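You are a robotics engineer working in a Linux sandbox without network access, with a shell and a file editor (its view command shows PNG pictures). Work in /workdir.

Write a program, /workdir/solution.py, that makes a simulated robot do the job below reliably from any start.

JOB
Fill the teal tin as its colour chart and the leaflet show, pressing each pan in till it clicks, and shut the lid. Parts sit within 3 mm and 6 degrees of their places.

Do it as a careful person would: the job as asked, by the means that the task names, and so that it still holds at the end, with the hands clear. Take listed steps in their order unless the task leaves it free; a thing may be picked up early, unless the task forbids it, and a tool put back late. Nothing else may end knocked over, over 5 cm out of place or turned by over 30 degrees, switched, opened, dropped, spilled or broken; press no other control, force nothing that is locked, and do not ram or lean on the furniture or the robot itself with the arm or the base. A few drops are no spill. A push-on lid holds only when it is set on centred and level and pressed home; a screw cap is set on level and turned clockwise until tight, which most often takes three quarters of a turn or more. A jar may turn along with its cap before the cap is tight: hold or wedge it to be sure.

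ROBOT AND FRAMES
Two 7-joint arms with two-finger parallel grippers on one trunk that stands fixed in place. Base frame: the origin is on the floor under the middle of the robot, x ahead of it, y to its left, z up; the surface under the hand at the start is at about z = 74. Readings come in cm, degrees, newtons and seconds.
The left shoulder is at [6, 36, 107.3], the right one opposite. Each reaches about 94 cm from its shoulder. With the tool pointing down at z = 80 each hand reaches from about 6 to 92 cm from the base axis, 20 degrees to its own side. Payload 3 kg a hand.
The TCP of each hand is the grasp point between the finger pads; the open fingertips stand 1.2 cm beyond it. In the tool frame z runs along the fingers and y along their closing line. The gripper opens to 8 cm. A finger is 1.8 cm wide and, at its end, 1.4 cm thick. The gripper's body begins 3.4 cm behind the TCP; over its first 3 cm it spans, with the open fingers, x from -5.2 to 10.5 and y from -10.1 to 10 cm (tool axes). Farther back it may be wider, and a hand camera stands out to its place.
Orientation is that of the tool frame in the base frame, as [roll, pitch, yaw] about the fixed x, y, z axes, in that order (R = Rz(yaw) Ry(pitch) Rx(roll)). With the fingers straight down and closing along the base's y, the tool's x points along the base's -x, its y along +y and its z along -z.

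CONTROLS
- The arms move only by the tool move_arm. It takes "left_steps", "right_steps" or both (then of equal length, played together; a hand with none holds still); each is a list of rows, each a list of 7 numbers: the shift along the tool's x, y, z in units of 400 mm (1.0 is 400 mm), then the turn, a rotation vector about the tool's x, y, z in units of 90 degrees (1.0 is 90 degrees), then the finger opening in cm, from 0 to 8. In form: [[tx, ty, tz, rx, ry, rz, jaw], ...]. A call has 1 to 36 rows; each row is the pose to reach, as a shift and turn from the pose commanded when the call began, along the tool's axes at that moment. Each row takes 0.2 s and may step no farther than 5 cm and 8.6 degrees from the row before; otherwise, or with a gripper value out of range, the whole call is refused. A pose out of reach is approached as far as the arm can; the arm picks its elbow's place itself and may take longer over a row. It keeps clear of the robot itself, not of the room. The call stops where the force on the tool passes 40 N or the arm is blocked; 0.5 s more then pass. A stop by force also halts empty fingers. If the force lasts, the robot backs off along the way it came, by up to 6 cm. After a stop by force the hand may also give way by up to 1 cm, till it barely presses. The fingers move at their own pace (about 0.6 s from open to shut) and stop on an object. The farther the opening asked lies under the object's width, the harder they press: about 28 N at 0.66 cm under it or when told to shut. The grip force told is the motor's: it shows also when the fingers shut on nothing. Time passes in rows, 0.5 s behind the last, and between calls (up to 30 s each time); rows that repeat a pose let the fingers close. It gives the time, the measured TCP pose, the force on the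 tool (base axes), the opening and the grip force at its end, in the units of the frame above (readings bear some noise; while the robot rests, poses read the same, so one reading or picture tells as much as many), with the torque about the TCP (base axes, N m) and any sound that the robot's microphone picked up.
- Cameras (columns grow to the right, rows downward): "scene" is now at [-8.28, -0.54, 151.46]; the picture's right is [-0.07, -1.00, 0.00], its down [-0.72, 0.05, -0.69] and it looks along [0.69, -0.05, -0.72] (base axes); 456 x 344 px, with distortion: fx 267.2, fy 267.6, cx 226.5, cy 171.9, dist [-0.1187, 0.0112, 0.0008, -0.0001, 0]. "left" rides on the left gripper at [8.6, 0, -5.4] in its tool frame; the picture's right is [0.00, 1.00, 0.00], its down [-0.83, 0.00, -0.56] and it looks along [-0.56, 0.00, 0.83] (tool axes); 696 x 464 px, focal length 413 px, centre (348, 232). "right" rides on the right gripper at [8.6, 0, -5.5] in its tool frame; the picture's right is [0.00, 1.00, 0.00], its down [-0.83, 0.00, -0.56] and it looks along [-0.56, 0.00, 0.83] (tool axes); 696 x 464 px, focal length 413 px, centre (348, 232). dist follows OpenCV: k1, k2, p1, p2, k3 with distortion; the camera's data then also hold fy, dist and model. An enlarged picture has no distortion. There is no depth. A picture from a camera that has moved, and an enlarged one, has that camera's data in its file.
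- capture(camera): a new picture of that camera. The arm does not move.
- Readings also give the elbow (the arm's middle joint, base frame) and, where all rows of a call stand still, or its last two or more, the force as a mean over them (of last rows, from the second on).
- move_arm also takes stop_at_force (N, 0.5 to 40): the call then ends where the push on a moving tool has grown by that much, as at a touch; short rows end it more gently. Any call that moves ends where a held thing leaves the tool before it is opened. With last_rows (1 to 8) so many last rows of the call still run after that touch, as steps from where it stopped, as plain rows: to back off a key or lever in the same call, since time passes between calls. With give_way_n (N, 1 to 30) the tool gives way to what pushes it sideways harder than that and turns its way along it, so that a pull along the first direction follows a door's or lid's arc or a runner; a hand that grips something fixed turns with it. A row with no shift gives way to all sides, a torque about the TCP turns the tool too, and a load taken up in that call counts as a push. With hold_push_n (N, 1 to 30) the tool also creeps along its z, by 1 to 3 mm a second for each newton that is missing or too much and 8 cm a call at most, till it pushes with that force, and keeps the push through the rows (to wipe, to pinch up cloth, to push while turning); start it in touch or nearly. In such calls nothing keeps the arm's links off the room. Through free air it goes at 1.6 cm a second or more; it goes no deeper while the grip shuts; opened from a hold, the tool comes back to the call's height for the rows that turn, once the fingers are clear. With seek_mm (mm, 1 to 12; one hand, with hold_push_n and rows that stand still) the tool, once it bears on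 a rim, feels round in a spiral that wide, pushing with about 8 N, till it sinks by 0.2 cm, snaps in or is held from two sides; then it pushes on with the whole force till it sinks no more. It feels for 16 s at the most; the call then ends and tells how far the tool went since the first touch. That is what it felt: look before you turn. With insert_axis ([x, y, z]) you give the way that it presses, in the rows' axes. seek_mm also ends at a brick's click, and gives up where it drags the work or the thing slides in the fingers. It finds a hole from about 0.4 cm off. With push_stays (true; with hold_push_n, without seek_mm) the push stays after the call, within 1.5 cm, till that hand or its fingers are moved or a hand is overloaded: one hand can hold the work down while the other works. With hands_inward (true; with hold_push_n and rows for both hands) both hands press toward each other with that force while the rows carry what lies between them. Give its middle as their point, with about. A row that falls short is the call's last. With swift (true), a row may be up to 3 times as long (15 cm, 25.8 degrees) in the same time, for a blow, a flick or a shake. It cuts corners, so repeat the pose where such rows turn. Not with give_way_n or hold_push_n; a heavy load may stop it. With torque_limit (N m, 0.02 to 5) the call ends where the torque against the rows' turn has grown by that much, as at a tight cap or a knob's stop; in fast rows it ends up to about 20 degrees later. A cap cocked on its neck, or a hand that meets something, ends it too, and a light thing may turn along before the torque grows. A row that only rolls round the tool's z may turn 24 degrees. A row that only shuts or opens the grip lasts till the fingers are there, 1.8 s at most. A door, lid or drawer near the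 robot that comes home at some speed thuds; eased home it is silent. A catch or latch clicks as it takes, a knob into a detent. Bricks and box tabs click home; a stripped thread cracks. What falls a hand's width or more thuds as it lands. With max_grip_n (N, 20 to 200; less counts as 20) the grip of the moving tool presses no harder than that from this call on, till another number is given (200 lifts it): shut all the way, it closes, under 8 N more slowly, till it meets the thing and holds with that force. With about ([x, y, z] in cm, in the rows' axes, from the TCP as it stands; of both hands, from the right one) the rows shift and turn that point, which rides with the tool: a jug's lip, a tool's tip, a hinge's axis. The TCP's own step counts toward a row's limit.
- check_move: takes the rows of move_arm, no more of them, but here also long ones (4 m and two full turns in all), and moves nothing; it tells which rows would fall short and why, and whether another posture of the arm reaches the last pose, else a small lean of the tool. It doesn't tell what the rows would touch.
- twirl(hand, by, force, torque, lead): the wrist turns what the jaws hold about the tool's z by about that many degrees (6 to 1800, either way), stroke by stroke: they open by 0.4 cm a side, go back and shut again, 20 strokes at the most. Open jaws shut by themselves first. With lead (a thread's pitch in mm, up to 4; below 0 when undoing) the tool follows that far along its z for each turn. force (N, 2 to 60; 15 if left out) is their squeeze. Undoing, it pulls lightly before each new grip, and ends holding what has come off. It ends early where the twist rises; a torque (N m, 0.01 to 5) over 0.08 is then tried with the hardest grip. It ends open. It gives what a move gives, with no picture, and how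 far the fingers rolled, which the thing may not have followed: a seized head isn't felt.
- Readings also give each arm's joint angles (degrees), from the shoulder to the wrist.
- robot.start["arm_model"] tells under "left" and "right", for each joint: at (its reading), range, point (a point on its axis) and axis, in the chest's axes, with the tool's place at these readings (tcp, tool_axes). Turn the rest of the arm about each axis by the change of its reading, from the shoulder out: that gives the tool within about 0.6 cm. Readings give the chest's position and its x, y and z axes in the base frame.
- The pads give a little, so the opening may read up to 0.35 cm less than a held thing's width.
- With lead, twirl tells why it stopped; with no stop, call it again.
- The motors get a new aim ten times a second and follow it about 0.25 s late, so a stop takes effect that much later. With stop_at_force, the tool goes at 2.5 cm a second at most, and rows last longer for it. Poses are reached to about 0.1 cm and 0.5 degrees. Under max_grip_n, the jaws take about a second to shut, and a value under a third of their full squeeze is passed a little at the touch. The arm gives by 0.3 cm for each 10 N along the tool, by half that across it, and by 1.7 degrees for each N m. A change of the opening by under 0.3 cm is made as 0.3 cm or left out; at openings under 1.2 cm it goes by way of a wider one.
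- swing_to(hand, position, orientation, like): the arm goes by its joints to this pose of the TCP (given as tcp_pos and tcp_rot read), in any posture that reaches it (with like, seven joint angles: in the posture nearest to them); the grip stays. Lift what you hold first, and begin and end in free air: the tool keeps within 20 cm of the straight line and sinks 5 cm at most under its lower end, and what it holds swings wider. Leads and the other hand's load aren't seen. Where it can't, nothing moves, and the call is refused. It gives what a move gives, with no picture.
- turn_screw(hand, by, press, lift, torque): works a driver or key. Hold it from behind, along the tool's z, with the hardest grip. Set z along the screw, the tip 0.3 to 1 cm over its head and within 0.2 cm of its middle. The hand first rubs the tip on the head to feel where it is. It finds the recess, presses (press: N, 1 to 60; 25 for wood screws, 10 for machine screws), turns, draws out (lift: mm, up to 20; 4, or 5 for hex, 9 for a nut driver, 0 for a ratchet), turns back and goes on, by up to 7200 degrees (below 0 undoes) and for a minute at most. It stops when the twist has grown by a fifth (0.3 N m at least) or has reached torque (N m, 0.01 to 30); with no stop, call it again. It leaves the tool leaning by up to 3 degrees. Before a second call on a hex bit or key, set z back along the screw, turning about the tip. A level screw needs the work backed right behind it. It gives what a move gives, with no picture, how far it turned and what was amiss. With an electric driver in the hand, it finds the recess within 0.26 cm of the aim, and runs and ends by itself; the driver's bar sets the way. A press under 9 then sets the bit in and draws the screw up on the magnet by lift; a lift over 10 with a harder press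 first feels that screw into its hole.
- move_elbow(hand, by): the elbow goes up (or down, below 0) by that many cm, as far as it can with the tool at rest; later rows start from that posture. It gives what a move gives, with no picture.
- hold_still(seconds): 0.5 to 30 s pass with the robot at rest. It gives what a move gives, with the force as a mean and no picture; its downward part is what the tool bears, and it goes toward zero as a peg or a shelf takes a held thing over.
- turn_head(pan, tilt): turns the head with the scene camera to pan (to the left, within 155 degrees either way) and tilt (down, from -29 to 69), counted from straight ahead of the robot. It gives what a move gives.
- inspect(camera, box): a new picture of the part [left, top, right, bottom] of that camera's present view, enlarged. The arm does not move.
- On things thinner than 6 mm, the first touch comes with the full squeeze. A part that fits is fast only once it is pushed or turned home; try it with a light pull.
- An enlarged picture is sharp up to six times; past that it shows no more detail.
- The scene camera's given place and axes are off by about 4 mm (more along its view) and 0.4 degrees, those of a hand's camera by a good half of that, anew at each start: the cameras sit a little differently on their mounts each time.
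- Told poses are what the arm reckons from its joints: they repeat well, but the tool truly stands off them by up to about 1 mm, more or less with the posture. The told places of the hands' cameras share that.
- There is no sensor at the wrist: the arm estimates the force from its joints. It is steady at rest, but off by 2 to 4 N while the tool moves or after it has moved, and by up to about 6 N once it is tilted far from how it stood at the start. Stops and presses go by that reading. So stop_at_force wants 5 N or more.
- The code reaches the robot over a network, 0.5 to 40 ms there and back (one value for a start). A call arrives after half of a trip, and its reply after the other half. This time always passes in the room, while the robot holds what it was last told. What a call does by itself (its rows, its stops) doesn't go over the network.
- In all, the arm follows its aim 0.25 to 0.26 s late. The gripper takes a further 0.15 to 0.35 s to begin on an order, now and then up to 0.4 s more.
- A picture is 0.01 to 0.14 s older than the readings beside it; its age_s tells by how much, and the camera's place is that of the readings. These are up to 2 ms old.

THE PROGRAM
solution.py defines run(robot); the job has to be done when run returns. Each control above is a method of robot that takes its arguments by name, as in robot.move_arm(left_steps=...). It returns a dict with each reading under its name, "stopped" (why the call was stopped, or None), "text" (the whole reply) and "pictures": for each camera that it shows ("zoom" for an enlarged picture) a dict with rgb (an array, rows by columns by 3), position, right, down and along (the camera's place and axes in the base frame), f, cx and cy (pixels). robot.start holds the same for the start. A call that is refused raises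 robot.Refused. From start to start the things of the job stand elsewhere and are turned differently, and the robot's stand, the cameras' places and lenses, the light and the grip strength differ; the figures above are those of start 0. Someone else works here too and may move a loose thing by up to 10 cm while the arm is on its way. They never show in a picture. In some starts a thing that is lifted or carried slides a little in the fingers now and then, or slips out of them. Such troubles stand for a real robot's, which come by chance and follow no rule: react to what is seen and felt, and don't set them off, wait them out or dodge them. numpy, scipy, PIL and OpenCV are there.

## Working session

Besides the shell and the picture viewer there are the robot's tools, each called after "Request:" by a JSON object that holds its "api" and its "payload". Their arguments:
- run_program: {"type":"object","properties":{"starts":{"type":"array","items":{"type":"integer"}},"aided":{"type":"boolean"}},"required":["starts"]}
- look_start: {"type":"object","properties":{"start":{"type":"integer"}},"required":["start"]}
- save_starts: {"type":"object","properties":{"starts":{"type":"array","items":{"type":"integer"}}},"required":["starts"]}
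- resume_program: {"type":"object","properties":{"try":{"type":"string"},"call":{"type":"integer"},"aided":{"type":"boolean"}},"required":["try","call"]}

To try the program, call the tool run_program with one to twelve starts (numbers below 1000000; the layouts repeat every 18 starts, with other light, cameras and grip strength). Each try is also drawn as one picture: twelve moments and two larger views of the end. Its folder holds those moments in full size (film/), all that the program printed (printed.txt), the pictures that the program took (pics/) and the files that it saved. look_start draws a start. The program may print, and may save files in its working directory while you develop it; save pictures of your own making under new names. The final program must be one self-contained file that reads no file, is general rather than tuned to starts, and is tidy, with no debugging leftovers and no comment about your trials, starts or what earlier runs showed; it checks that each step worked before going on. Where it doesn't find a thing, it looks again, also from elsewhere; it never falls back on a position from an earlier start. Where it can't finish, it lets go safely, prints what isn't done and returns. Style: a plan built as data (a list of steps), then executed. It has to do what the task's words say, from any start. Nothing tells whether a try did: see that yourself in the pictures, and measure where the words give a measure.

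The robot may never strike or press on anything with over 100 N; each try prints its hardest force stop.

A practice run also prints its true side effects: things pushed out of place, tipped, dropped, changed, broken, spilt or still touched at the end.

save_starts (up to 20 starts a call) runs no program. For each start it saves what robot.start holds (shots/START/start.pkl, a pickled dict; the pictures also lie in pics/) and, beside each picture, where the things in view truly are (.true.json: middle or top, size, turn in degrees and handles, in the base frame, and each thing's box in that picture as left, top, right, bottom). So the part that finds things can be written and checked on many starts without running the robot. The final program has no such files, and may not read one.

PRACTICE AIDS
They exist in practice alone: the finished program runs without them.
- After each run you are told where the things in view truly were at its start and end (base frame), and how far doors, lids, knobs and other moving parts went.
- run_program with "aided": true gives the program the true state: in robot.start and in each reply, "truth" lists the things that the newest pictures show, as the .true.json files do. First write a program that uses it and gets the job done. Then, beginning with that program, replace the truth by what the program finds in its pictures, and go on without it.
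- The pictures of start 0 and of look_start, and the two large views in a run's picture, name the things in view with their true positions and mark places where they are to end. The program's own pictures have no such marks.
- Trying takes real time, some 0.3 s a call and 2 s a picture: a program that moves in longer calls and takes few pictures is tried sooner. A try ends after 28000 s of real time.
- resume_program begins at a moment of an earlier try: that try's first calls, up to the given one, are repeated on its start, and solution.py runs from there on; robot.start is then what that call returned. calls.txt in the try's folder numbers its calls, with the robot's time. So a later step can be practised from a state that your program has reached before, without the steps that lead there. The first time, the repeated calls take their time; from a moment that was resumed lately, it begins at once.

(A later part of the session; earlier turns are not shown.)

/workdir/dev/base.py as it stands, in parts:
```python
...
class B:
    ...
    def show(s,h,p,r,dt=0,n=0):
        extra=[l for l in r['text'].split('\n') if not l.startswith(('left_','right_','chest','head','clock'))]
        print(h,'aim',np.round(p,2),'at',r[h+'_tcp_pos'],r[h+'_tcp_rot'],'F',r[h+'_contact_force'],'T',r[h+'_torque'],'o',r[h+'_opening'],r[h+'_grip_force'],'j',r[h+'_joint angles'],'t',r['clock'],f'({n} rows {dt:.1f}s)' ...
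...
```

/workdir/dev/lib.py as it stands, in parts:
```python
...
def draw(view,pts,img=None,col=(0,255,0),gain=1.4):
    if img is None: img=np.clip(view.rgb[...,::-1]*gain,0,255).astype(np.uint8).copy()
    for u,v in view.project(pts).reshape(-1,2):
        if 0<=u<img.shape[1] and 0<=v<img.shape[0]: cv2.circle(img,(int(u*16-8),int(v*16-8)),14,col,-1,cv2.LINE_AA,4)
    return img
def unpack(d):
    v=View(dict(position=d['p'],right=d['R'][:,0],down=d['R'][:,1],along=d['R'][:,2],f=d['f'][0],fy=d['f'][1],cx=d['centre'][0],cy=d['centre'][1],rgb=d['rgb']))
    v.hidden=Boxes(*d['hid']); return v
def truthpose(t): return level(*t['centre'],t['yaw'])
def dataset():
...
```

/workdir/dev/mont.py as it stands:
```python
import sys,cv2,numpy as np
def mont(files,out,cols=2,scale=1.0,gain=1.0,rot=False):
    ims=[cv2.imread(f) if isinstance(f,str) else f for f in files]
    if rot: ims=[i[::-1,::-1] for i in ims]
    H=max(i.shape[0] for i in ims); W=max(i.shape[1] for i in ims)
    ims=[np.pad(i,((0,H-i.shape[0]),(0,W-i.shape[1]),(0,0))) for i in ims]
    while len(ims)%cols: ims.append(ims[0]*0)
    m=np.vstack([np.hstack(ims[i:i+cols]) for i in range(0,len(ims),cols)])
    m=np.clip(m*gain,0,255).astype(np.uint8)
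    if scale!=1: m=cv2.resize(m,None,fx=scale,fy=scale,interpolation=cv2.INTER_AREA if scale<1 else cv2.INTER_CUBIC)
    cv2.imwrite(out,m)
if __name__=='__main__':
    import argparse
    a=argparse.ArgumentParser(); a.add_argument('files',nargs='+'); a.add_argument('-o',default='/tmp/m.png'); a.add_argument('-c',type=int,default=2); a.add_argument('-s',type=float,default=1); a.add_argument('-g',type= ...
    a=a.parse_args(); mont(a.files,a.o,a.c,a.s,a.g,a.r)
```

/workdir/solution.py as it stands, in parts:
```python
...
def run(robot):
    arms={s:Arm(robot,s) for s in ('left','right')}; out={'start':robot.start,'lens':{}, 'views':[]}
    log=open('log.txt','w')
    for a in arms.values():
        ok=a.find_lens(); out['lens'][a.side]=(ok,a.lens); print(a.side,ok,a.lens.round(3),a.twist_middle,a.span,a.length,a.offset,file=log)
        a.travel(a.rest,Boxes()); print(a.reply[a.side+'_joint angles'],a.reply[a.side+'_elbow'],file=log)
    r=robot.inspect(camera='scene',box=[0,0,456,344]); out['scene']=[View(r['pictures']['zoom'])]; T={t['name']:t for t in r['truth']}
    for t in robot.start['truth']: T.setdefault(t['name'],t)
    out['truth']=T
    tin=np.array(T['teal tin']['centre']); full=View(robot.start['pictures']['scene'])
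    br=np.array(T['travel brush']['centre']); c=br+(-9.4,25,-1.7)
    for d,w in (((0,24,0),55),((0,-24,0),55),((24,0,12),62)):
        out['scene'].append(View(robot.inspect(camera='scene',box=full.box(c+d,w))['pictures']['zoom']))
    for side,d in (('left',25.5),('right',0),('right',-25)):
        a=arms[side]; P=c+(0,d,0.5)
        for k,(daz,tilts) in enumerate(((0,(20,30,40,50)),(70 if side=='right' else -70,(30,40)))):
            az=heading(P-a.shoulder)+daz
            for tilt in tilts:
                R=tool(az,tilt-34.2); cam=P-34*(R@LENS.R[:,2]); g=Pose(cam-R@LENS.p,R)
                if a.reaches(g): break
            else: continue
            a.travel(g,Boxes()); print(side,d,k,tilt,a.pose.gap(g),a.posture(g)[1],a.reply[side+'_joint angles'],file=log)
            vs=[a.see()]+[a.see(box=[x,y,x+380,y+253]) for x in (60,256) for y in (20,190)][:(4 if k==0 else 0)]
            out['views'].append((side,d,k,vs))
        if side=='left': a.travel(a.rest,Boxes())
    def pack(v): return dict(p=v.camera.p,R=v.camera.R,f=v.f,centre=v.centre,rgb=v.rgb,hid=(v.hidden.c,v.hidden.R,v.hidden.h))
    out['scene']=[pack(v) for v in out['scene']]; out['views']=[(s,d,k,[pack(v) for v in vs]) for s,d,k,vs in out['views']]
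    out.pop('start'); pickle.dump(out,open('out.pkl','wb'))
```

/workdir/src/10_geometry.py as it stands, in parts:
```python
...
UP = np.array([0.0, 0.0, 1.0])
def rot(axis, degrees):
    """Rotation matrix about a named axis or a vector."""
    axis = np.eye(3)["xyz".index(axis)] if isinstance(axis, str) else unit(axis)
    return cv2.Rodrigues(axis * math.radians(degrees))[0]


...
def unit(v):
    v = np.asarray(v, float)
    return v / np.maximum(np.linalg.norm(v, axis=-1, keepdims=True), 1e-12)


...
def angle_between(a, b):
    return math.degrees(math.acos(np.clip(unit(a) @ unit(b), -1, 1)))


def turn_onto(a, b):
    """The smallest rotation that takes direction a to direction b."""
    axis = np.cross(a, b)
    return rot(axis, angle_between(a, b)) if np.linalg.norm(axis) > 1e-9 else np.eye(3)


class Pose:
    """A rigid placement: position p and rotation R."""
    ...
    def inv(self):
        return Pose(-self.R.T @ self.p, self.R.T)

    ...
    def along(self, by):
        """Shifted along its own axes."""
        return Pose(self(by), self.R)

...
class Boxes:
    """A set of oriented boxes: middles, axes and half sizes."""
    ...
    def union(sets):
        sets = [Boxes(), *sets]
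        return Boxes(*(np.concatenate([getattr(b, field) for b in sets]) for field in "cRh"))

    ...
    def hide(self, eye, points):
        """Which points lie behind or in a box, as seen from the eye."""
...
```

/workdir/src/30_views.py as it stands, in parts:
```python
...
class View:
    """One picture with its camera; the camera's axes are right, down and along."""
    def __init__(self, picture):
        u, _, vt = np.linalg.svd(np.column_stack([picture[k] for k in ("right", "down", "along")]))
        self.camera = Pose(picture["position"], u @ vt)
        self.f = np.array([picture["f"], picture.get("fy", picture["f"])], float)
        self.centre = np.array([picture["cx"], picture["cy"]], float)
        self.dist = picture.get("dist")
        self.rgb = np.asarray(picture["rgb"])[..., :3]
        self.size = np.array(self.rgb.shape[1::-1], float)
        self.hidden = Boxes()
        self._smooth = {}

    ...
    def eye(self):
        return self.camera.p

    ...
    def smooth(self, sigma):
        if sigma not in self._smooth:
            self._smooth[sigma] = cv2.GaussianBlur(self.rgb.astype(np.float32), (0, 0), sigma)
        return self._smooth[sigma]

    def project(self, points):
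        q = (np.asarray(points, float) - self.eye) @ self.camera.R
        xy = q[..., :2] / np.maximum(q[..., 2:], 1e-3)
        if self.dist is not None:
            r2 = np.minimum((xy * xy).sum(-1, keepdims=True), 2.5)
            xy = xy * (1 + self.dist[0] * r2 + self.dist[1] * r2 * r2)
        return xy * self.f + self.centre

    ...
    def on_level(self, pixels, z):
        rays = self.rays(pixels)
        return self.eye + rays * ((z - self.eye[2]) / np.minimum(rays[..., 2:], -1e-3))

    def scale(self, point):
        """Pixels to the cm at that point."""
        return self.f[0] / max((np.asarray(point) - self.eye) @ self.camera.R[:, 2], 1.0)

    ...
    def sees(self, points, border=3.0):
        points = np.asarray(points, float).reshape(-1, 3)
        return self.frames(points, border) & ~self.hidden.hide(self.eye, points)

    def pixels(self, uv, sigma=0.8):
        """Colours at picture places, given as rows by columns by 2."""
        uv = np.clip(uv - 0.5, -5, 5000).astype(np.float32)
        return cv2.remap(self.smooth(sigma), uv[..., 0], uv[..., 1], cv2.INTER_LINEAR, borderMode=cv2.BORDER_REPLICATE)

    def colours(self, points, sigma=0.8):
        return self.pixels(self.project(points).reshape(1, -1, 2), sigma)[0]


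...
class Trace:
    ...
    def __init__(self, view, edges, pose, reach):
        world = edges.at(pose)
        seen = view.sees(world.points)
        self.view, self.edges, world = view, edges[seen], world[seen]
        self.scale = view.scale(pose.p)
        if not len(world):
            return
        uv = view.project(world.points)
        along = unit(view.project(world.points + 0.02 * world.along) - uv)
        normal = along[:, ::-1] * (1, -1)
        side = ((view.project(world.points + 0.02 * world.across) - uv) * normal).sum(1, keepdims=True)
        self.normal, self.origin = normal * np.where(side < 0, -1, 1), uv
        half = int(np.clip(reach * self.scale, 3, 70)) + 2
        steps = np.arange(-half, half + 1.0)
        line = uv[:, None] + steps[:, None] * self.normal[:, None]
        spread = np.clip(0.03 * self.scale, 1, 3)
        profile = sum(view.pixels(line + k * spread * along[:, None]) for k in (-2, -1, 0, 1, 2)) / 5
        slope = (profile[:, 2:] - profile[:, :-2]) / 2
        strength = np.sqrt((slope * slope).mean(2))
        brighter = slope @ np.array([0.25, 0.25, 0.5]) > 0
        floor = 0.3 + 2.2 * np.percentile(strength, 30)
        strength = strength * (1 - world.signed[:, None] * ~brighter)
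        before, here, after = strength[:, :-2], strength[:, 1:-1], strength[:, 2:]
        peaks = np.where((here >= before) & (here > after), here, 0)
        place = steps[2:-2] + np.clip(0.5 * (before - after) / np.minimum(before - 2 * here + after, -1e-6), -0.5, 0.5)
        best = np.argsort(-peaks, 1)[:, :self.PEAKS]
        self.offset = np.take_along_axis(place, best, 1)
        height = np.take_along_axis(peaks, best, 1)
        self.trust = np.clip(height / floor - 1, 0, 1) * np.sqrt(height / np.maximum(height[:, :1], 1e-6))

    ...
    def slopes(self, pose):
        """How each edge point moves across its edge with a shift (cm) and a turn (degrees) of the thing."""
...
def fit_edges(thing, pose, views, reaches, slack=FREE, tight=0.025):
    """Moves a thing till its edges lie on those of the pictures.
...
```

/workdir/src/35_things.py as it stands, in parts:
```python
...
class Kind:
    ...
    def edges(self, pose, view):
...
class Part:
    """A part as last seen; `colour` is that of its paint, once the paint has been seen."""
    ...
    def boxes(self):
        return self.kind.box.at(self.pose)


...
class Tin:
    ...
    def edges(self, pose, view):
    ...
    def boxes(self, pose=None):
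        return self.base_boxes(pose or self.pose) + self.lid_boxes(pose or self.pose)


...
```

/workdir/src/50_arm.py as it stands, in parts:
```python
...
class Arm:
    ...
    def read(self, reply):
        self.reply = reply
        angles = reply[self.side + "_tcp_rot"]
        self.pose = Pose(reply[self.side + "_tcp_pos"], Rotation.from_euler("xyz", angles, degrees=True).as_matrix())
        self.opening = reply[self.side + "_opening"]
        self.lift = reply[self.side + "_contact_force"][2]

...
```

View /tmp/m.png

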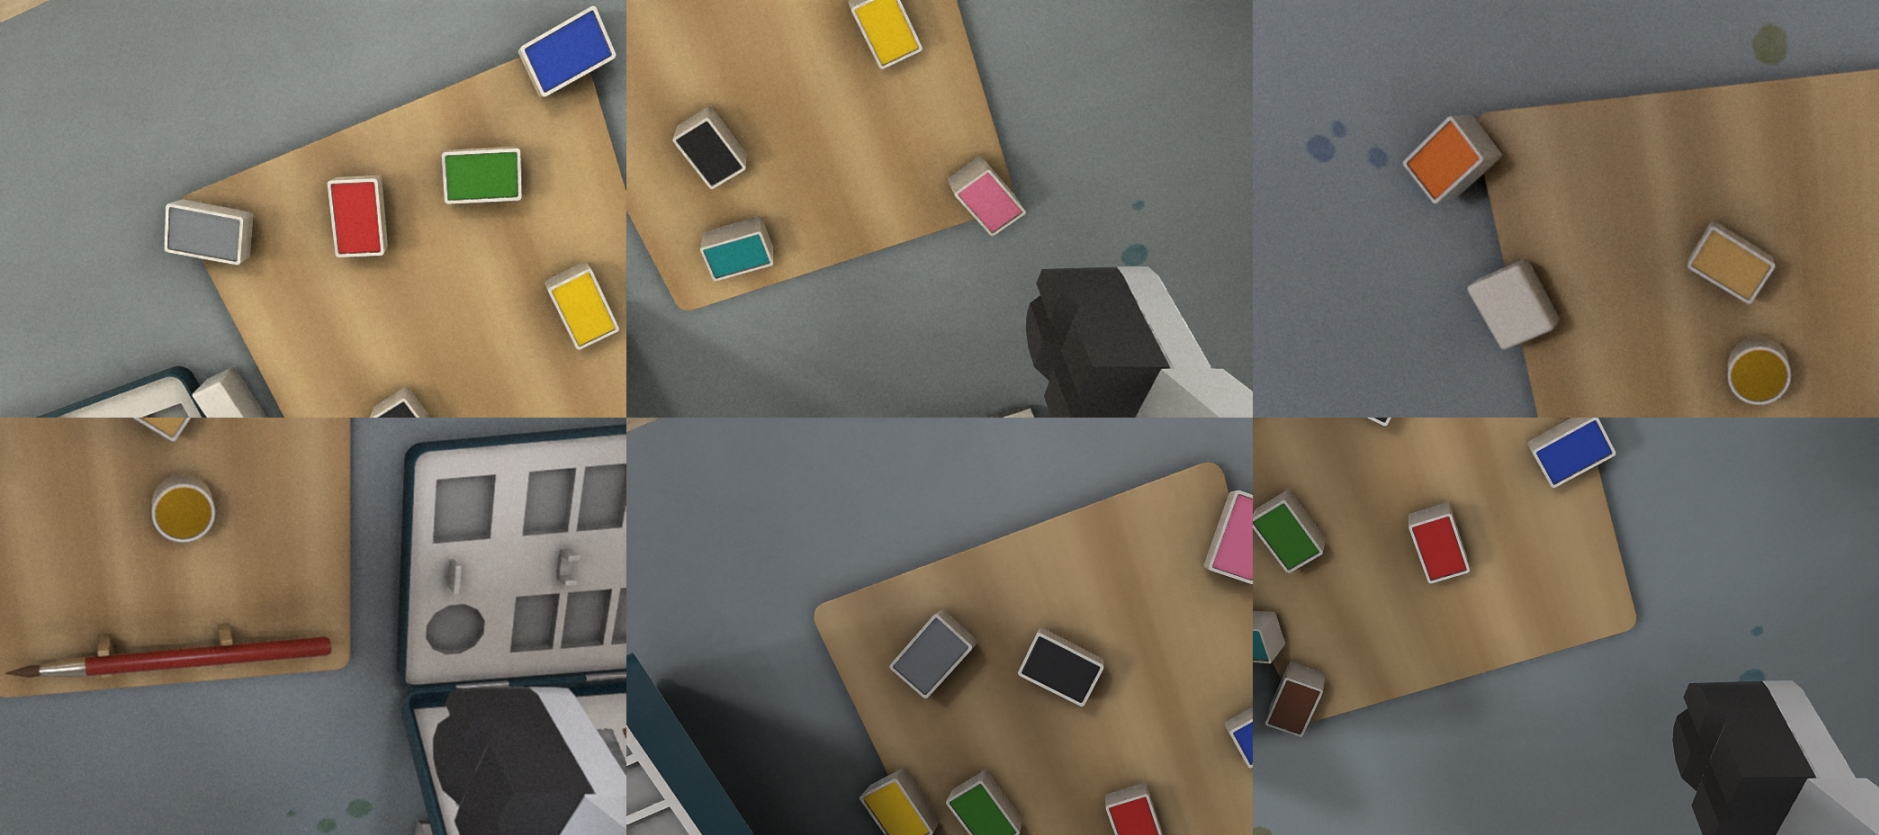

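```bash
cd /workdir; cat > src/42_parts.py <<'E'
def patches(view, z, dark):
    """Four-sided or round regions of a part's size that are darker (or whiter) than all round them.

    Each is given as the way to its middle, its two half sides (as tangents) and whether it is round.
    """
    white = view.smooth(0.7).min(2)
    found = []
    for threshold in np.geomspace(white.max(), max(0.15 * white.max(), 1.0), 26)[1:]:
        _, labels, stats, middles = cv2.connectedComponentsWithStats(np.uint8((white < threshold) == dark), connectivity=4)
        for label in np.nonzero(stats[1:, 4] > 60)[0] + 1:
            left, top, width, height, area = stats[label]
            rough = view.on_level(middles[label], z)
            if not 1.2 < area / view.scale(rough) ** 2 < 17 or area < 0.3 * width * height:
                continue
            mask = np.uint8(labels[top:top + height, left:left + width] == label)
            border = cv2.findContours(mask, cv2.RETR_EXTERNAL, cv2.CHAIN_APPROX_NONE)[0][0]
            hull = cv2.convexHull(border)
            if area > 0.92 * cv2.contourArea(hull):
                found.append(patch_shape(view, hull[:, 0] + (left + 0.5, top + 0.5)))
    groups = []
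    for patch in found:
        same = [g for g in groups if patch.like(g[-1])]
        same[0].append(patch) if same else groups.append([patch])
    return [group[len(group) // 2] for group in sorted(groups, key=len, reverse=True) if len(group) > 1]


class Patch(namedtuple("Patch", "sight sides round")):
    def like(self, other):
        size, other_size = (math.sqrt(abs(np.linalg.det(p.sides))) for p in (self, other))
        return np.linalg.norm(self.sight[:, 2] - other.sight[:, 2]) < 0.2 * size and abs(size / other_size - 1) < 0.12

    def poses(self, eye, half):
        """The poses of a face of this half size that would look so; its z points out of the face."""
        for quarter in range(2):
            shape = self.sides @ rot("z", 90 * quarter)[:2, :2] / half
            _, scales, axes = np.linalg.svd(shape)
            for lean in (-1, 1):
                face = np.vstack([shape / scales[0], lean * math.sqrt(1 - (scales[1] / scales[0]) ** 2) * axes[1]]).T
                yield Pose(eye + self.sight[:, 2] / scales[0], self.sight @ np.column_stack([*face, np.cross(*face)]))
            if self.round:
                return


def patch_shape(view, hull):
    rays = view.rays(hull)
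    ahead = rays.mean(0)
    for _ in range(2):
        sight = turn_onto(-UP, ahead) @ rot("x", 180)
        xy = rays @ sight
        xy = np.float32(100 * xy[:, :2] / xy[:, 2:])
        m = cv2.moments(xy)
        ahead = sight @ (m["m10"] / m["m00"], m["m01"] / m["m00"], 100)
    stretch = np.linalg.cholesky(np.array([[m["mu20"], m["mu11"]], [m["mu11"], m["mu02"]]]) / m["m00"])
    even = np.linalg.solve(stretch, xy.T).T
    radius = np.linalg.norm(even, axis=1)
    _, size, angle = cv2.minAreaRect(np.float32(even))
    is_round = radius.max() < 2.17
    sides = stretch @ rot("z", angle)[:2, :2] @ np.diag([1, -1]) * (2 if is_round else math.sqrt(3)) / 100
    return Patch(sight, sides, is_round)


def faces(kind, dark):
    """The faces of a kind of part that show paint (dark) or are white, with their half sizes."""
    x, y, z = kind.half
    if dark:
        return [(Pose((0, 0, z)), kind.half[:2] - kind.rim)] if kind.rim else []
    flat = [(Pose((0, 0, -z), rot("x", 180)), kind.half[:2])]
    if kind.round:
        return flat
    spins = [Pose(R=rot("z", turn)) for turn in ((0, 180) if kind.rim else (0,))]
    return flat + [(face @ spin, half) for spin in spins for face, half in
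                   ((Pose((x, 0, 0), rot("y", 90)), (z, y)), (Pose((0, y, 0), rot("x", -90)), (x, z)))]


def lowest(kind, pose):
    return pose(kind.hull)[:, 2].min()


def fit_part(kind, pose, views, reaches=(0.4, 0.2, 0.1, 0.04)):
    fit = fit_edges(kind, pose, views, reaches)
    if not kind.rim and fit.pose.R[2, 2] < 0:
        fit = fit._replace(pose=fit.pose @ Pose(R=rot("x", 180)))
    return fit


def paint_colour(kind, pose, view):
    """The paint's colour against the white of the rim, or None where it does not show."""
    top = kind.half[2] * UP
    if not kind.rim or angle_between(pose.R[:, 2], view.eye - pose(top)) > 68:
        return None
    paint = pose(np.concatenate([kind.points * share for share in (0.2, 0.4, 0.6)]) + top)
    rim = pose(kind.points - kind.normals * kind.rim / 2 + top)
    paint, rim = (view.colours(points[view.sees(points)], 0.5) if view.sees(points).mean() > 0.4 else None
                  for points in (paint, rim))
    if paint is None or rim is None:
        return None
    return np.median(paint, 0) / np.maximum(np.percentile(rim, 75, axis=0), 1.0)


def find_parts(view, table, wanted, known=Boxes()):
    """The parts that a picture shows; `wanted` tells of a point whether one may lie there."""
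    parts = []
    for dark in (True, False):
        for patch in patches(view, table + 2.0, dark):
            way = patch.sight[:, 2]
            rough = view.eye + way * (table + 1.5 - view.eye[2]) / min(way[2], -0.01)
            taken = Boxes.union([known, view.hidden, *(part.boxes() for part in parts)])
            if not wanted(rough) or taken.hide(view.eye, rough[None] + way)[0]:
                continue
            tries = []
            for kind in (kind for kind in KINDS if kind.round == patch.round):
                for face, half in faces(kind, dark):
                    for pose in patch.poses(view.eye, np.array(half)):
                        pose = pose @ face.inv()
                        if -3.0 < lowest(kind, pose) - table < 4.5:
                            fit = fit_part(kind, pose, [view])
                            if fit.seen > 45 and -0.5 < lowest(kind, fit.pose) - table < 2.8:
                                tries.append(Part(kind, fit.pose, paint_colour(kind, fit.pose, view), fit.score))
            best = max(tries, key=lambda part: part.score, default=None)
            if best and best.score > 0.5:
                parts.append(best)
    return parts


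E
cat >> dev/lib.py <<'E'
def stitch(vs):
    t=vs[1:]; c=t[0].centre; W,H=int(696+196*696/380),int(464+170*696/380)
    img=np.zeros((H,W,3),np.uint8)
    for v in t:
        d=c-v.centre; M=np.float32([[1,0,d[0]],[0,1,d[1]]])
        w=cv2.warpAffine(v.rgb,M,(W,H),flags=cv2.INTER_CUBIC,borderMode=cv2.BORDER_REPLICATE); m=cv2.warpAffine(np.ones(v.rgb.shape[:2],np.uint8),M,(W,H),flags=cv2.INTER_NEAREST)
        img[m>0]=w[m>0]
    return unpack(dict(p=t[0].camera.p,R=t[0].camera.R,f=t[0].f,centre=c,rgb=img,hid=(t[0].hidden.c,t[0].hidden.R,t[0].hidden.h)))
E
cat > /tmp/a.py <<'E'
exec(open('dev/lib.py').read())
D=dataset(); ims=[]
for L,o in D.items():
    T=o['truth']; tin=Tin(); tin.pose=truthpose(T['teal tin']); got={}; extra=[]; t0=time.time()
    for s,d,k,vs in o['views']:
        if k or d==0: continue
        v=stitch(vs); v.hidden=v.hidden+tin.boxes()
        ps=find_parts(v,74.0,lambda p:True)
        img=None
        for p in ps:
            n=min(T,key=lambda n:np.linalg.norm(T[n]['centre']-p.pose.p)); e=p.pose.p-T[n]['centre']
            kind=ERASER if 'eraser' in n else ROUND if 'round' in n else PAN
            if np.linalg.norm(e)<1.0 and kind is p.kind: got[n]=(e,p.pose.tilt-T[n]['tilt'],p.score)
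            else: extra.append((p.kind.name,n,e.round(1),round(p.pose.tilt),round(p.score,2)))
            img=draw(v,p.pose(p.kind.edges(p.pose,v).points),img)
        if L in (3,12,16): ims.append(img)
    miss=[n for n in T if n not in got and 'tin' not in n and 'brush' not in n]
    print(L,'%.1fs'%(time.time()-t0),'miss',miss,'extra',extra,'maxerr',np.abs([g[0] for g in got.values()]).max(0),'tilt %.1f'%max(abs(g[1]) for g in got.values()),'minscore %.2f'%min(g[2] for g in got.values()))
mont(ims,'/tmp/m.png',3,0.6)
E
python /tmp/a.py
```

```text
0 1.6s miss [] extra [] maxerr [0.679 0.336 0.424] tilt 45.7 minscore 0.65
1 1.5s miss [] extra [] maxerr [0.292 0.276 0.397] tilt 18.7 minscore 0.67
2 1.5s miss [] extra [('pan', 'teal tin', array([ 8. , -1.4,  3.3]), 95, 0.62)] maxerr [0.303 0.38  0.319] tilt 37.0 minscore 0.73
3 1.8s miss [] extra [('pan', 'large beige pan', array([ 1.8, -0.5,  2.3]), 134, 0.58)] maxerr [0.401 0.358 0.293] tilt 42.0 minscore 0.65
4 1.4s miss [] extra [] maxerr [0.709 0.457 0.653] tilt 68.4 minscore 0.73
5 1.5s miss [] extra [] maxerr [0.233 0.18  0.219] tilt 24.4 minscore 0.77
6 1.3s miss [] extra [] maxerr [0.57  0.266 0.278] tilt 36.4 minscore 0.79
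7 1.4s miss ['large yellow pan'] extra [('pan', 'large yellow pan', array([ 0.2, -1. ,  0.8]), 86, 0.69), ('pan', 'teal tin', array([-3.6, -1.1, -0.3]), 8, 0.62), ('pan', 'travel brush', array([-2.4, -4.8,  2.1]), 134, 0.54)] maxerr [0.397 0.193 0.324] tilt 26.1 minscore 0.64
8 1.6s miss [] extra [] maxerr [0.531 0.362 0.33 ] tilt 48.6 minscore 0.68
9 1.5s miss [] extra [] maxerr [0.807 0.362 0.819] tilt 63.9 minscore 0.54
10 1.5s miss [] extra [('pan', 'teal tin', array([1.6, 0.8, 1.7]), 6, 0.51)] maxerr [0.534 0.271 0.286] tilt 50.6 minscore 0.73
11 1.4s miss [] extra [('pan', 'teal tin', array([-4.2,  1. ,  3.2]), 94, 0.59)] maxerr [0.389 0.304 0.425] tilt 19.1 minscore 0.78
12 1.4s miss ['large blue pan'] extra [('pan', 'large blue pan', array([ 1. , -0.2,  0.2]), 67, 0.8)] maxerr [0.845 0.257 0.362] tilt 57.5 minscore 0.64
13 1.6s miss [] extra [('pan', 'teal tin', array([2.2, 3.2, 3.2]), 94, 0.59), ('pan', 'teal tin', array([ 2.1, -1.2,  3.4]), 91, 0.56)] maxerr [0.857 0.248 0.395] tilt 66.7 minscore 0.68
14 1.4s miss [] extra [] maxerr [0.265 0.275 0.586] tilt 15.3 minscore 0.65
15 1.5s miss ['large teal pan'] extra [('pan', 'large teal pan', array([ 0.4, -0.4,  0.8]), 73, 0.74), ('pan', 'teal tin', array([-4.3,  1.1,  2.2]), 89, 0.51)] maxerr [0.738 0.41  0.418] tilt 54.1 minscore 0.75
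16 1.6s miss [] extra [('pan', 'teal tin', array([ 2.5, -3.2,  0.1]), 15, 0.79)] maxerr [0.842 0.244 0.379] tilt 69.1 minscore 0.74
17 1.5s miss [] extra [('pan', 'teal tin', array([2.5, 0.1, 2.8]), 94, 0.57)] maxerr [0.609 0.734 0.818] tilt 51.1 minscore 0.60
```

```bash
cd /workdir; cat > /tmp/a.py <<'E'
exec(open('dev/lib.py').read())
D=dataset(); ims=[]
o=D[12]; T=o['truth']; v=stitch(o['views'][0][3])
for patch in patches(v,76,True)[:4]:
    way=patch.sight[:,2]; rough=v.eye+way*(76.2-v.eye[2])/way[2]
    n=min(T,key=lambda n:np.linalg.norm(T[n]['centre']-rough)); print(n,T[n]['centre'],T[n]['yaw'],T[n]['tilt'],patch.round)
    for face,half in faces(PAN,True):
        for pose in patch.poses(v.eye,np.array(half)):
            pose=pose@face.inv(); f=fit_part(PAN,pose,[v])
            print('  ',pose.p,round(pose.yaw),round(pose.tilt),'->',f.pose.p,round(f.pose.yaw),round(f.pose.tilt),round(f.score,2),f.seen)
            u,w=v.project(rough).astype(int)
            big=View(dict(position=v.eye,right=v.camera.R[:,0],down=v.camera.R[:,1],along=v.camera.R[:,2],f=v.f[0]*3,cx=(v.centre[0]-u+60)*3,cy=(v.centre[1]-w+60)*3,rgb=cv2.resize(v.rgb[max(w-60,0):w+60,max(u-60,0):u+60],None,fx=3,fy=3,interpolation=cv2.INTER_CUBIC)))
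            ims.append(draw(big,f.pose(PAN.edges(f.pose,v).points)))
mont(ims,'/tmp/m.png',4,1)
E
python /tmp/a.py
```

```text
large brown pan [74.3, 4.7, 75.4] -108.0 0 False
   [70.345  6.65  84.323] -12 78 -> [70.299  6.727 84.42 ] -13 77 0.62 181
   [70.767  8.013 84.072] -13 58 -> [70.665  8.023 84.261] -12 58 0.65 181
   [75.632  3.787 74.269] 64 58 -> [75.147  4.216 75.286] 70 56 0.81 202
   [75.091  4.162 73.888] 72 2 -> [74.573  4.443 75.038] 72 7 0.78 202
large yellow pan [77.2, 16.5, 75.4] -96.0 0 False
   [72.703 15.355 83.96 ] -10 61 -> [72.591 15.443 84.149] -10 59 0.61 202
   [72.885 16.774 84.14 ] -11 75 -> [72.837 16.692 84.204] -12 75 0.59 181
   [78.662 16.632 74.547] 90 59 -> [78.045 16.509 75.546] 85 58 0.74 202
   [77.984 16.54  74.155] 83 1 -> [77.318 16.495 75.41 ] 84 0 0.68 202
large teal pan [81.7, 1.2, 75.4] -24.0 0 False
   [83.612  0.035 74.513] 11 81 -> [82.486  0.748 76.02 ] 1 79 0.75 202
   [82.93   0.46  73.833] -24 1 -> [81.77   1.154 75.478] -24 1 0.83 202
   [74.855  5.568 87.12 ] 62 113 -> [74.475  5.825 87.603] 63 114 0.65 181
   [73.79   6.058 86.136] 64 33 -> [73.476  6.272 86.684] 64 32 0.69 181
large black pan [67.4, -0.3, 75.4] -1.0 0 False
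   [68.119 -1.58  74.352] 10 56 -> [67.94  -1.435 74.443] 1 49 0.8 202
   [67.827 -1.012 73.999] -2 2 -> [67.512 -0.414 75.256] -1 1 0.87 202
   [65.992  3.983 85.11 ] 81 83 -> [65.934  4.006 85.139] 81 84 0.63 181
   [64.581  4.042 84.728] 83 54 -> [64.607  4.086 84.832] 81 53 0.66 181
```

View /tmp/m.png

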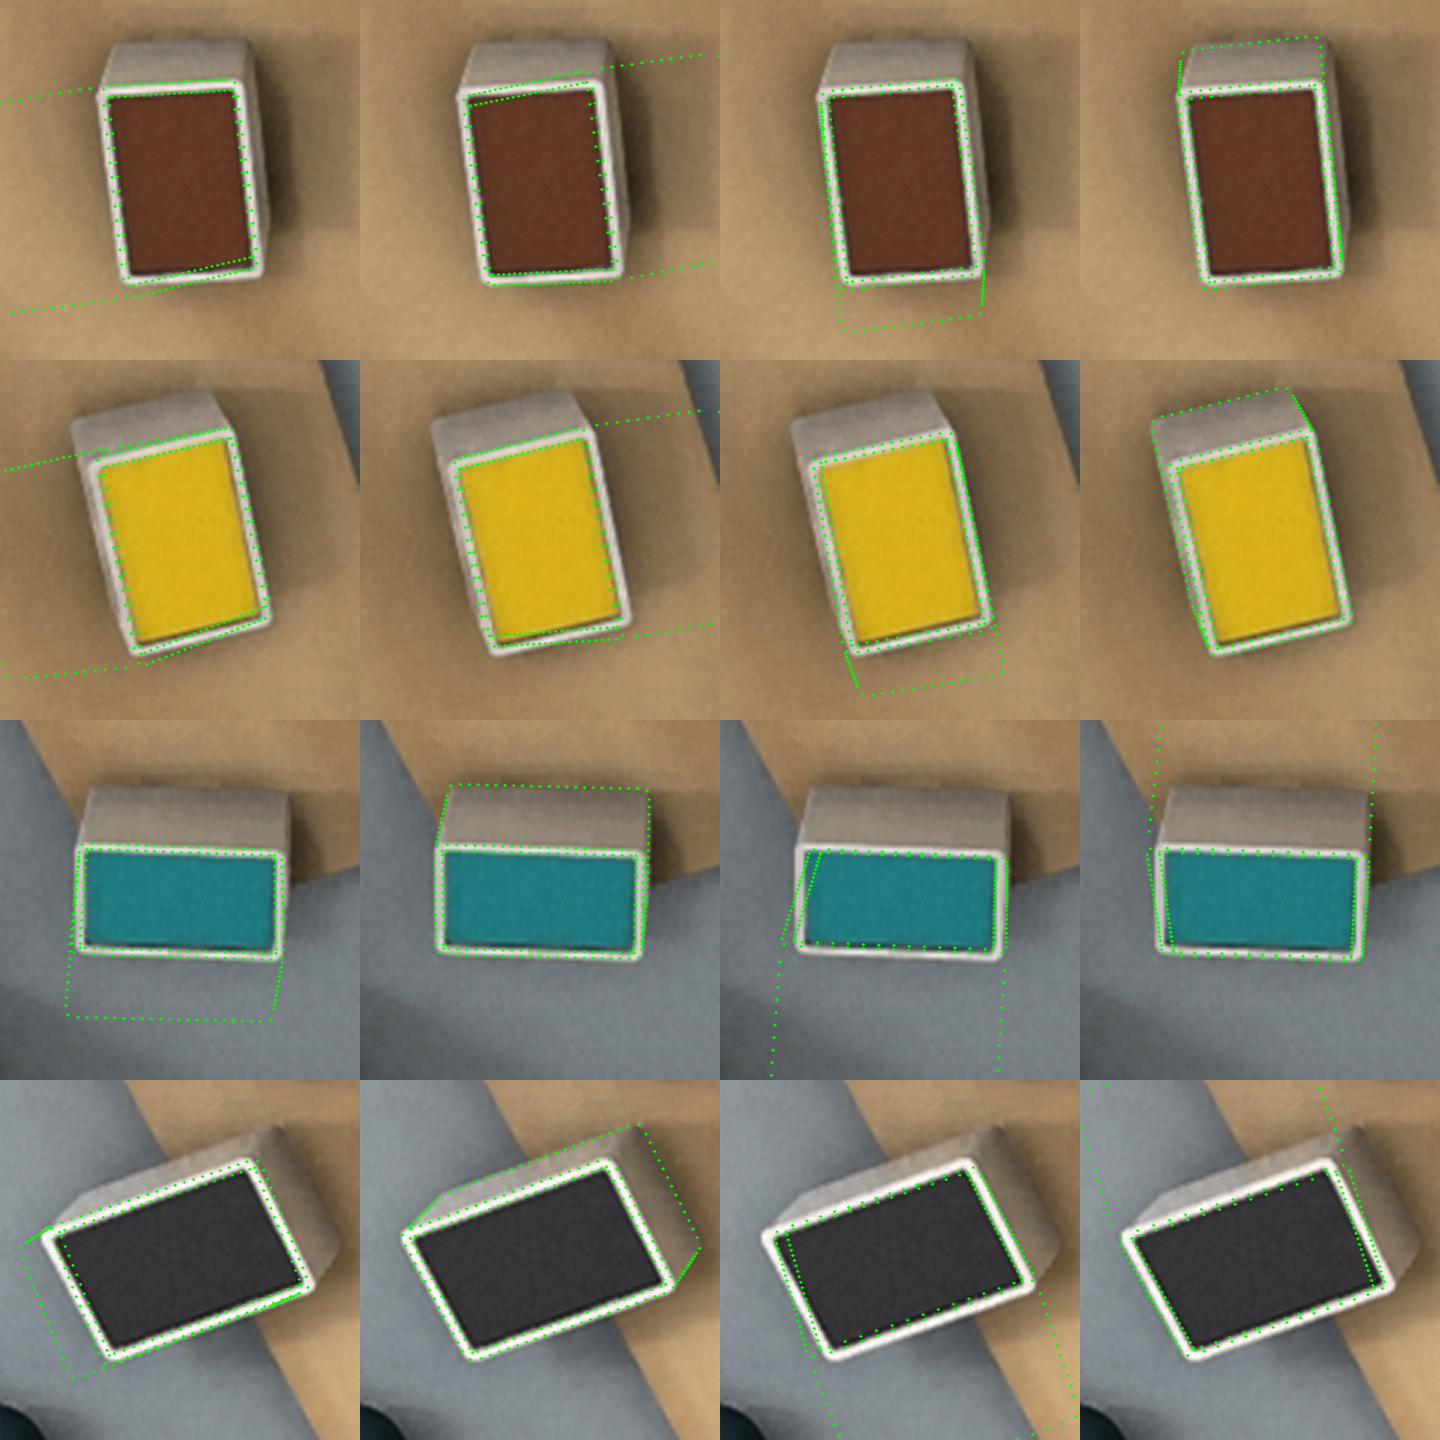

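```bash
cd /workdir; python - <<'E'
import re
p='src/30_views.py'; s=open(p).read()
s=s.replace('''        spread = np.clip(0.03 * self.scale, 1, 3)
        profile = sum(view.pixels(line + k * spread * along[:, None]) for k in (-2, -1, 0, 1, 2)) / 5
        slope = (profile[:, 2:] - profile[:, :-2]) / 2
        strength = np.sqrt((slope * slope).mean(2))
        brighter = slope @ np.array([0.25, 0.25, 0.5]) > 0
        floor = 0.3 + 2.2 * np.percentile(strength, 30)
''','''        spread = round(np.clip(0.03 * self.scale, 1, 3))
        slope, strength = view.slopes(line, spread * along[:, None])
        brighter = slope @ np.array([0.25, 0.25, 0.5]) > 0
        floor = 0.1 + 2.0 * view.grain(spread)
''')
s=s.replace('''    def colours(self, points, sigma=0.8):''','''    def slopes(self, lines, across):
        """How the colour changes along lines of pixels, each the mean of five lines side by side."""
        profile = sum(self.pixels(lines + k * across) for k in (-2, -1, 0, 1, 2)) / 5
        slope = (profile[:, 2:] - profile[:, :-2]) / 2
        return slope, np.sqrt((slope * slope).mean(2))

    def grain(self, spread):
        """The strength of the changes that plain surfaces show."""
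        if spread not in self._grain:
            lines = np.stack(np.meshgrid(np.arange(0.3, self.size[0]), np.arange(8.3, self.size[1], 12)), -1)
            self._grain[spread] = float(np.median(self.slopes(lines, np.array([0, spread]))[1]))
        return self._grain[spread]

    def colours(self, points, sigma=0.8):''')
s=s.replace("self._smooth = {}","self._smooth, self._grain = {}, {}")
open(p,'w').write(s)
p='src/42_parts.py'; s=open(p).read()
s=s.replace('''                found.append(patch_shape(view, hull[:, 0] + (left + 0.5, top + 0.5)))''','''                corners = hull[:, 0] + (left + 0.5, top + 0.5)
                found.append(patch_shape(view, corners + 0.5 * unit(corners - middles[label])))''')
open(p,'w').write(s)
E
cat > /tmp/b.py <<'E'
exec(open('dev/lib.py').read())
D=dataset(); ims=[]
for L,o in D.items():
    T=o['truth']; tin=Tin(); tin.pose=truthpose(T['teal tin']); got={}; extra=[]; t0=time.time()
    for s,d,k,vs in o['views']:
        if k or d==0: continue
        v=stitch(vs); v.hidden=v.hidden+tin.boxes()
        ps=find_parts(v,74.0,lambda p:True)
        img=None
        for p in ps:
            n=min(T,key=lambda n:np.linalg.norm(T[n]['centre']-p.pose.p)); e=p.pose.p-T[n]['centre']
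            kind=ERASER if 'eraser' in n else ROUND if 'round' in n else PAN
            if np.linalg.norm(e)<1.0 and kind is p.kind and abs(p.pose.tilt-T[n]['tilt'])<8: got[n]=(e,p.pose.tilt-T[n]['tilt'],p.score)
            else: extra.append((p.kind.name,n,e.round(1),round(p.pose.tilt),round(p.score,2)))
            img=draw(v,p.pose(p.kind.edges(p.pose,v).points),img)
        if L in eval(sys.argv[1]): ims.append(img)
    miss=[n for n in T if n not in got and 'tin' not in n and 'brush' not in n]
    print(L,'%.1fs'%(time.time()-t0),'miss',miss,'extra',extra,'maxerr',np.abs([g[0] for g in got.values()]).max(0),'tilt %.1f'%max(abs(g[1]) for g in got.values()),'minscore %.2f'%min(g[2] for g in got.values()))
mont(ims,'/tmp/m.png',2,0.9)
E
python /tmp/b.py "(16,)"
```

```text
0 1.6s miss ['large grey pan'] extra [('pan', 'large grey pan', array([ 0.1, -0.4, -0.5]), 20, 0.96)] maxerr [0.141 0.177 0.225] tilt 7.9 minscore 0.95
1 1.5s miss ['large teal pan', 'large purple pan', 'large beige pan'] extra [('pan', 'large teal pan', array([ 0.2, -0. , -0. ]), 9, 0.91), ('pan', 'teal tin', array([2.3, 0.4, 1.6]), 7, 0.5), ('pan', 'large black pan', array([0. , 0.6, 0. ]), 82, 0.74), ('pan', 'large purple pan', array([ 0.1,  0. , -0. ]), 9, 0.94), ('pan', 'large beige pan', array([ 0.1,  0.2, -0.2]), 16, 0.98)] maxerr [0.244 0.074 0.209] tilt 3.6 minscore 0.94
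2 1.4s miss ['large green pan'] extra [('pan', 'large green pan', array([0. , 0.1, 0. ]), 11, 0.96)] maxerr [0.224 0.391 0.264] tilt 6.2 minscore 0.90
3 1.7s miss ['large pink pan'] extra [('pan', 'teal tin', array([-4. , -0. ,  2.1]), 91, 0.51), ('pan', 'large pink pan', array([-0.8, -0.3,  1.1]), 92, 0.82), ('pan', 'white eraser', array([-0.1,  2.6,  0.5]), 70, 0.56), ('pan', 'large beige pan', array([ 1.6, -0.4,  2.5]), 133, 0.74)] maxerr [0.167 0.175 0.169] tilt 7.6 minscore 0.90
4 1.4s miss [] extra [] maxerr [0.219 0.099 0.178] tilt 6.0 minscore 0.94
5 1.3s miss [] extra [('pan', 'teal tin', array([ 3.7, -0.7,  1.2]), 15, 0.57), ('pan', 'large grey pan', array([0.7, 0.4, 0.3]), 66, 0.67)] maxerr [0.222 0.142 0.301] tilt 3.4 minscore 0.95
6 1.2s miss [] extra [('pan', 'large orange pan', array([0.4, 1.2, 1. ]), 93, 0.61)] maxerr [0.186 0.124 0.194] tilt 3.5 minscore 0.97
7 1.3s miss [] extra [('pan', 'teal tin', array([-3.6, -1.4,  0.8]), 85, 0.54), ('pan', 'travel brush', array([-2. , -5. ,  1.6]), 134, 0.76)] maxerr [0.368 0.145 0.196] tilt 4.4 minscore 0.92
8 1.5s miss [] extra [('pan', 'large green pan', array([0.7, 0.3, 1.3]), 70, 0.6), ('pan', 'travel brush', array([-2.6, -5.1,  2.4]), 131, 0.68)] maxerr [0.106 0.176 0.174] tilt 6.6 minscore 0.93
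9 1.4s miss ['large green pan'] extra [('pan', 'large green pan', array([ 0.1,  0.3, -0.3]), 14, 0.98)] maxerr [0.312 0.211 0.339] tilt 3.7 minscore 0.91
10 1.4s miss ['large blue pan'] extra [('pan', 'large blue pan', array([ 0. ,  0.3, -0.1]), 9, 0.91), ('pan', 'teal tin', array([1.5, 1. , 1.9]), 4, 0.55)] maxerr [0.152 0.178 0.282] tilt 3.2 minscore 0.97
11 1.3s miss ['white eraser'] extra [('pan', 'teal tin', array([-4.3,  1. ,  3.2]), 94, 0.63), ('eraser', 'white eraser', array([ 0.3, -0.3,  0.2]), 50, 0.7)] maxerr [0.24  0.148 0.188] tilt 1.9 minscore 0.95
12 1.3s miss [] extra [('pan', 'teal tin', array([-3.8, -0.9,  1.5]), 88, 0.61)] maxerr [0.209 0.126 0.164] tilt 7.6 minscore 0.90
13 1.3s miss ['large green pan', 'round gold pan'] extra [('pan', 'large green pan', array([ 0. ,  0.2, -0.2]), 13, 0.99), ('pan', 'teal tin', array([2.2, 3.2, 3.2]), 94, 0.62), ('round pan', 'round gold pan', array([ 0.2,  0. , -0. ]), 10, 0.99), ('pan', 'teal tin', array([ 2.2, -1. ,  3.2]), 93, 0.61)] maxerr [0.121 0.098 0.213] tilt 4.2 minscore 0.92
14 1.2s miss ['large green pan', 'large red pan', 'large orange pan'] extra [('pan', 'large red pan', array([ 0.2, -0.1, -0.2]), 15, 0.95), ('pan', 'large green pan', array([0. , 0.2, 0.1]), 12, 0.98), ('pan', 'large grey pan', array([1.2, 1. , 0.9]), 79, 0.62), ('pan', 'large orange pan', array([ 0. , -0.2, -0.1]), 15, 0.99)] maxerr [0.204 0.139 0.308] tilt 3.0 minscore 0.89
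15 1.2s miss ['large red pan'] extra [('pan', 'large red pan', array([ 0.2, -0.3, -0.3]), 16, 0.97), ('pan', 'teal tin', array([-4.8,  2. ,  1.8]), 8, 0.6)] maxerr [0.141 0.204 0.202] tilt 3.1 minscore 0.94
16 1.2s miss ['large purple pan'] extra [('pan', 'teal tin', array([ 2.1, -2.3,  0.8]), 18, 0.6), ('pan', 'large purple pan', array([-0. , -0.1, -0.2]), 11, 0.93)] maxerr [0.204 0.151 0.247] tilt 5.9 minscore 0.92
17 1.2s miss ['large beige pan'] extra [('pan', 'large beige pan', array([0. , 0. , 0.1]), 12, 0.98)] maxerr [0.117 0.28  0.252] tilt 6.3 minscore 0.90
```

```bash
cd /workdir; cat >> dev/lib.py <<'E'
def crop(v,point,r=60,k=3):
    u,w=np.clip(v.project(point),r,v.size-r).astype(int)
    return View(dict(position=v.eye,right=v.camera.R[:,0],down=v.camera.R[:,1],along=v.camera.R[:,2],f=v.f[0]*k,cx=(v.centre[0]-u+r)*k,cy=(v.centre[1]-w+r)*k,rgb=cv2.resize(v.rgb[w-r:w+r,u-r:u+r],None,fx=k,fy=k,interpolation=cv2.INTER_CUBIC)))
E
cat > /tmp/a.py <<'E'
exec(open('dev/lib.py').read())
D=dataset(); ims=[]
for L,i,name in ((3,0,'large pink pan'),(11,4,'white eraser'),(0,0,'large grey pan'),(12,4,'large purple pan')):
    o=D[L]; T=o['truth']; v=stitch(o['views'][i][3]); c=np.array(T[name]['centre']); print(name,T[name]['centre'],T[name]['yaw'],T[name]['tilt'])
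    res=[]
    for dark in (True,False):
      for patch in patches(v,76,dark):
        way=patch.sight[:,2]; rough=v.eye+way*(c[2]-v.eye[2])/way[2]
        if np.linalg.norm(rough-c)>2: continue
        for kind in KINDS:
          if kind.round!=patch.round: continue
          for face,half in faces(kind,dark):
            for pose in patch.poses(v.eye,np.array(half)):
                pose=pose@face.inv()
                if -3<lowest(kind,pose)-74<4.5:
                    f=fit_part(kind,pose,[v]); res.append((f.score,dark,kind,pose,f))
    res.sort(key=lambda r:-r[0])
    for sc,dark,kind,pose,f in (res+res*4)[:4]:
        print('  ',dark,kind.name,pose.p,round(pose.yaw),round(pose.tilt),'->',f.pose.p,round(f.pose.yaw),round(f.pose.tilt),round(f.score,2),f.seen)
        ims.append(draw(crop(v,c),f.pose(kind.edges(f.pose,v).points)))
mont(ims,'/tmp/m.png',4,1)
E
python /tmp/a.py
```

```text
large pink pan [72.6, 21.7, 75.1] -94.0 90
   False pan [70.634 21.143 77.605] -140 100 -> [71.763 21.379 76.24 ] -97 92 0.82 130
   False pan [70.634 21.143 77.605] -140 80 -> [71.735 21.363 76.278] -98 87 0.82 130
   False eraser [70.688 21.188 77.313] -140 100 -> [71.745 21.42  76.035] -43 86 0.81 142
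   False eraser [71.627 21.217 77.979] -169 108 -> [74.23  22.132 73.84 ] -175 74 0.76 100
white eraser [67.6, -48.0, 75.4] -150.0 0
   False eraser [ 65.989 -47.588  78.265] -63 147 -> [ 65.938 -47.479  78.635] -63 32 0.76 142
   False eraser [ 67.542 -48.164  76.543] 39 124 -> [ 67.938 -48.257  75.613] 39 50 0.7 141
   False eraser [ 67.027 -47.666  76.195] 32 174 -> [ 66.719 -47.517  77.034] 31 5 0.68 141
   False eraser [ 66.901 -47.147  78.523] -65 121 -> [ 66.716 -47.001  79.02 ] -66 61 0.67 142
large grey pan [55.3, 13.9, 75.4] -136.0 0
   True pan [55.356 13.461 75.565] 39 34 -> [55.358 13.472 74.926] 44 20 0.96 179
   True pan [55.322 13.916 75.429] 44 1 -> [55.339 13.876 75.388] 44 0 0.96 201
   True pan [55.356 13.461 75.565] 39 34 -> [55.358 13.472 74.926] 44 20 0.96 179
   True pan [55.322 13.916 75.429] 44 1 -> [55.339 13.876 75.388] 44 0 0.96 201
large purple pan [64.6, -28.3, 75.1] 95.0 90
   False pan [ 64.467 -28.542  75.607] -177 90 -> [ 64.526 -28.32   75.042] -94 89 0.9 130
   False eraser [ 64.511 -28.539  75.31 ] -177 90 -> [ 64.347 -28.651  75.986] -132 85 0.86 142
   False eraser [ 64.42  -29.036  76.058] -97 141 -> [ 64.211 -29.326  77.088] -97 39 0.76 126
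   False pan [ 64.467 -28.542  75.607] -177 90 -> [ 64.526 -28.289  75.001] -128 90 0.74 202
```

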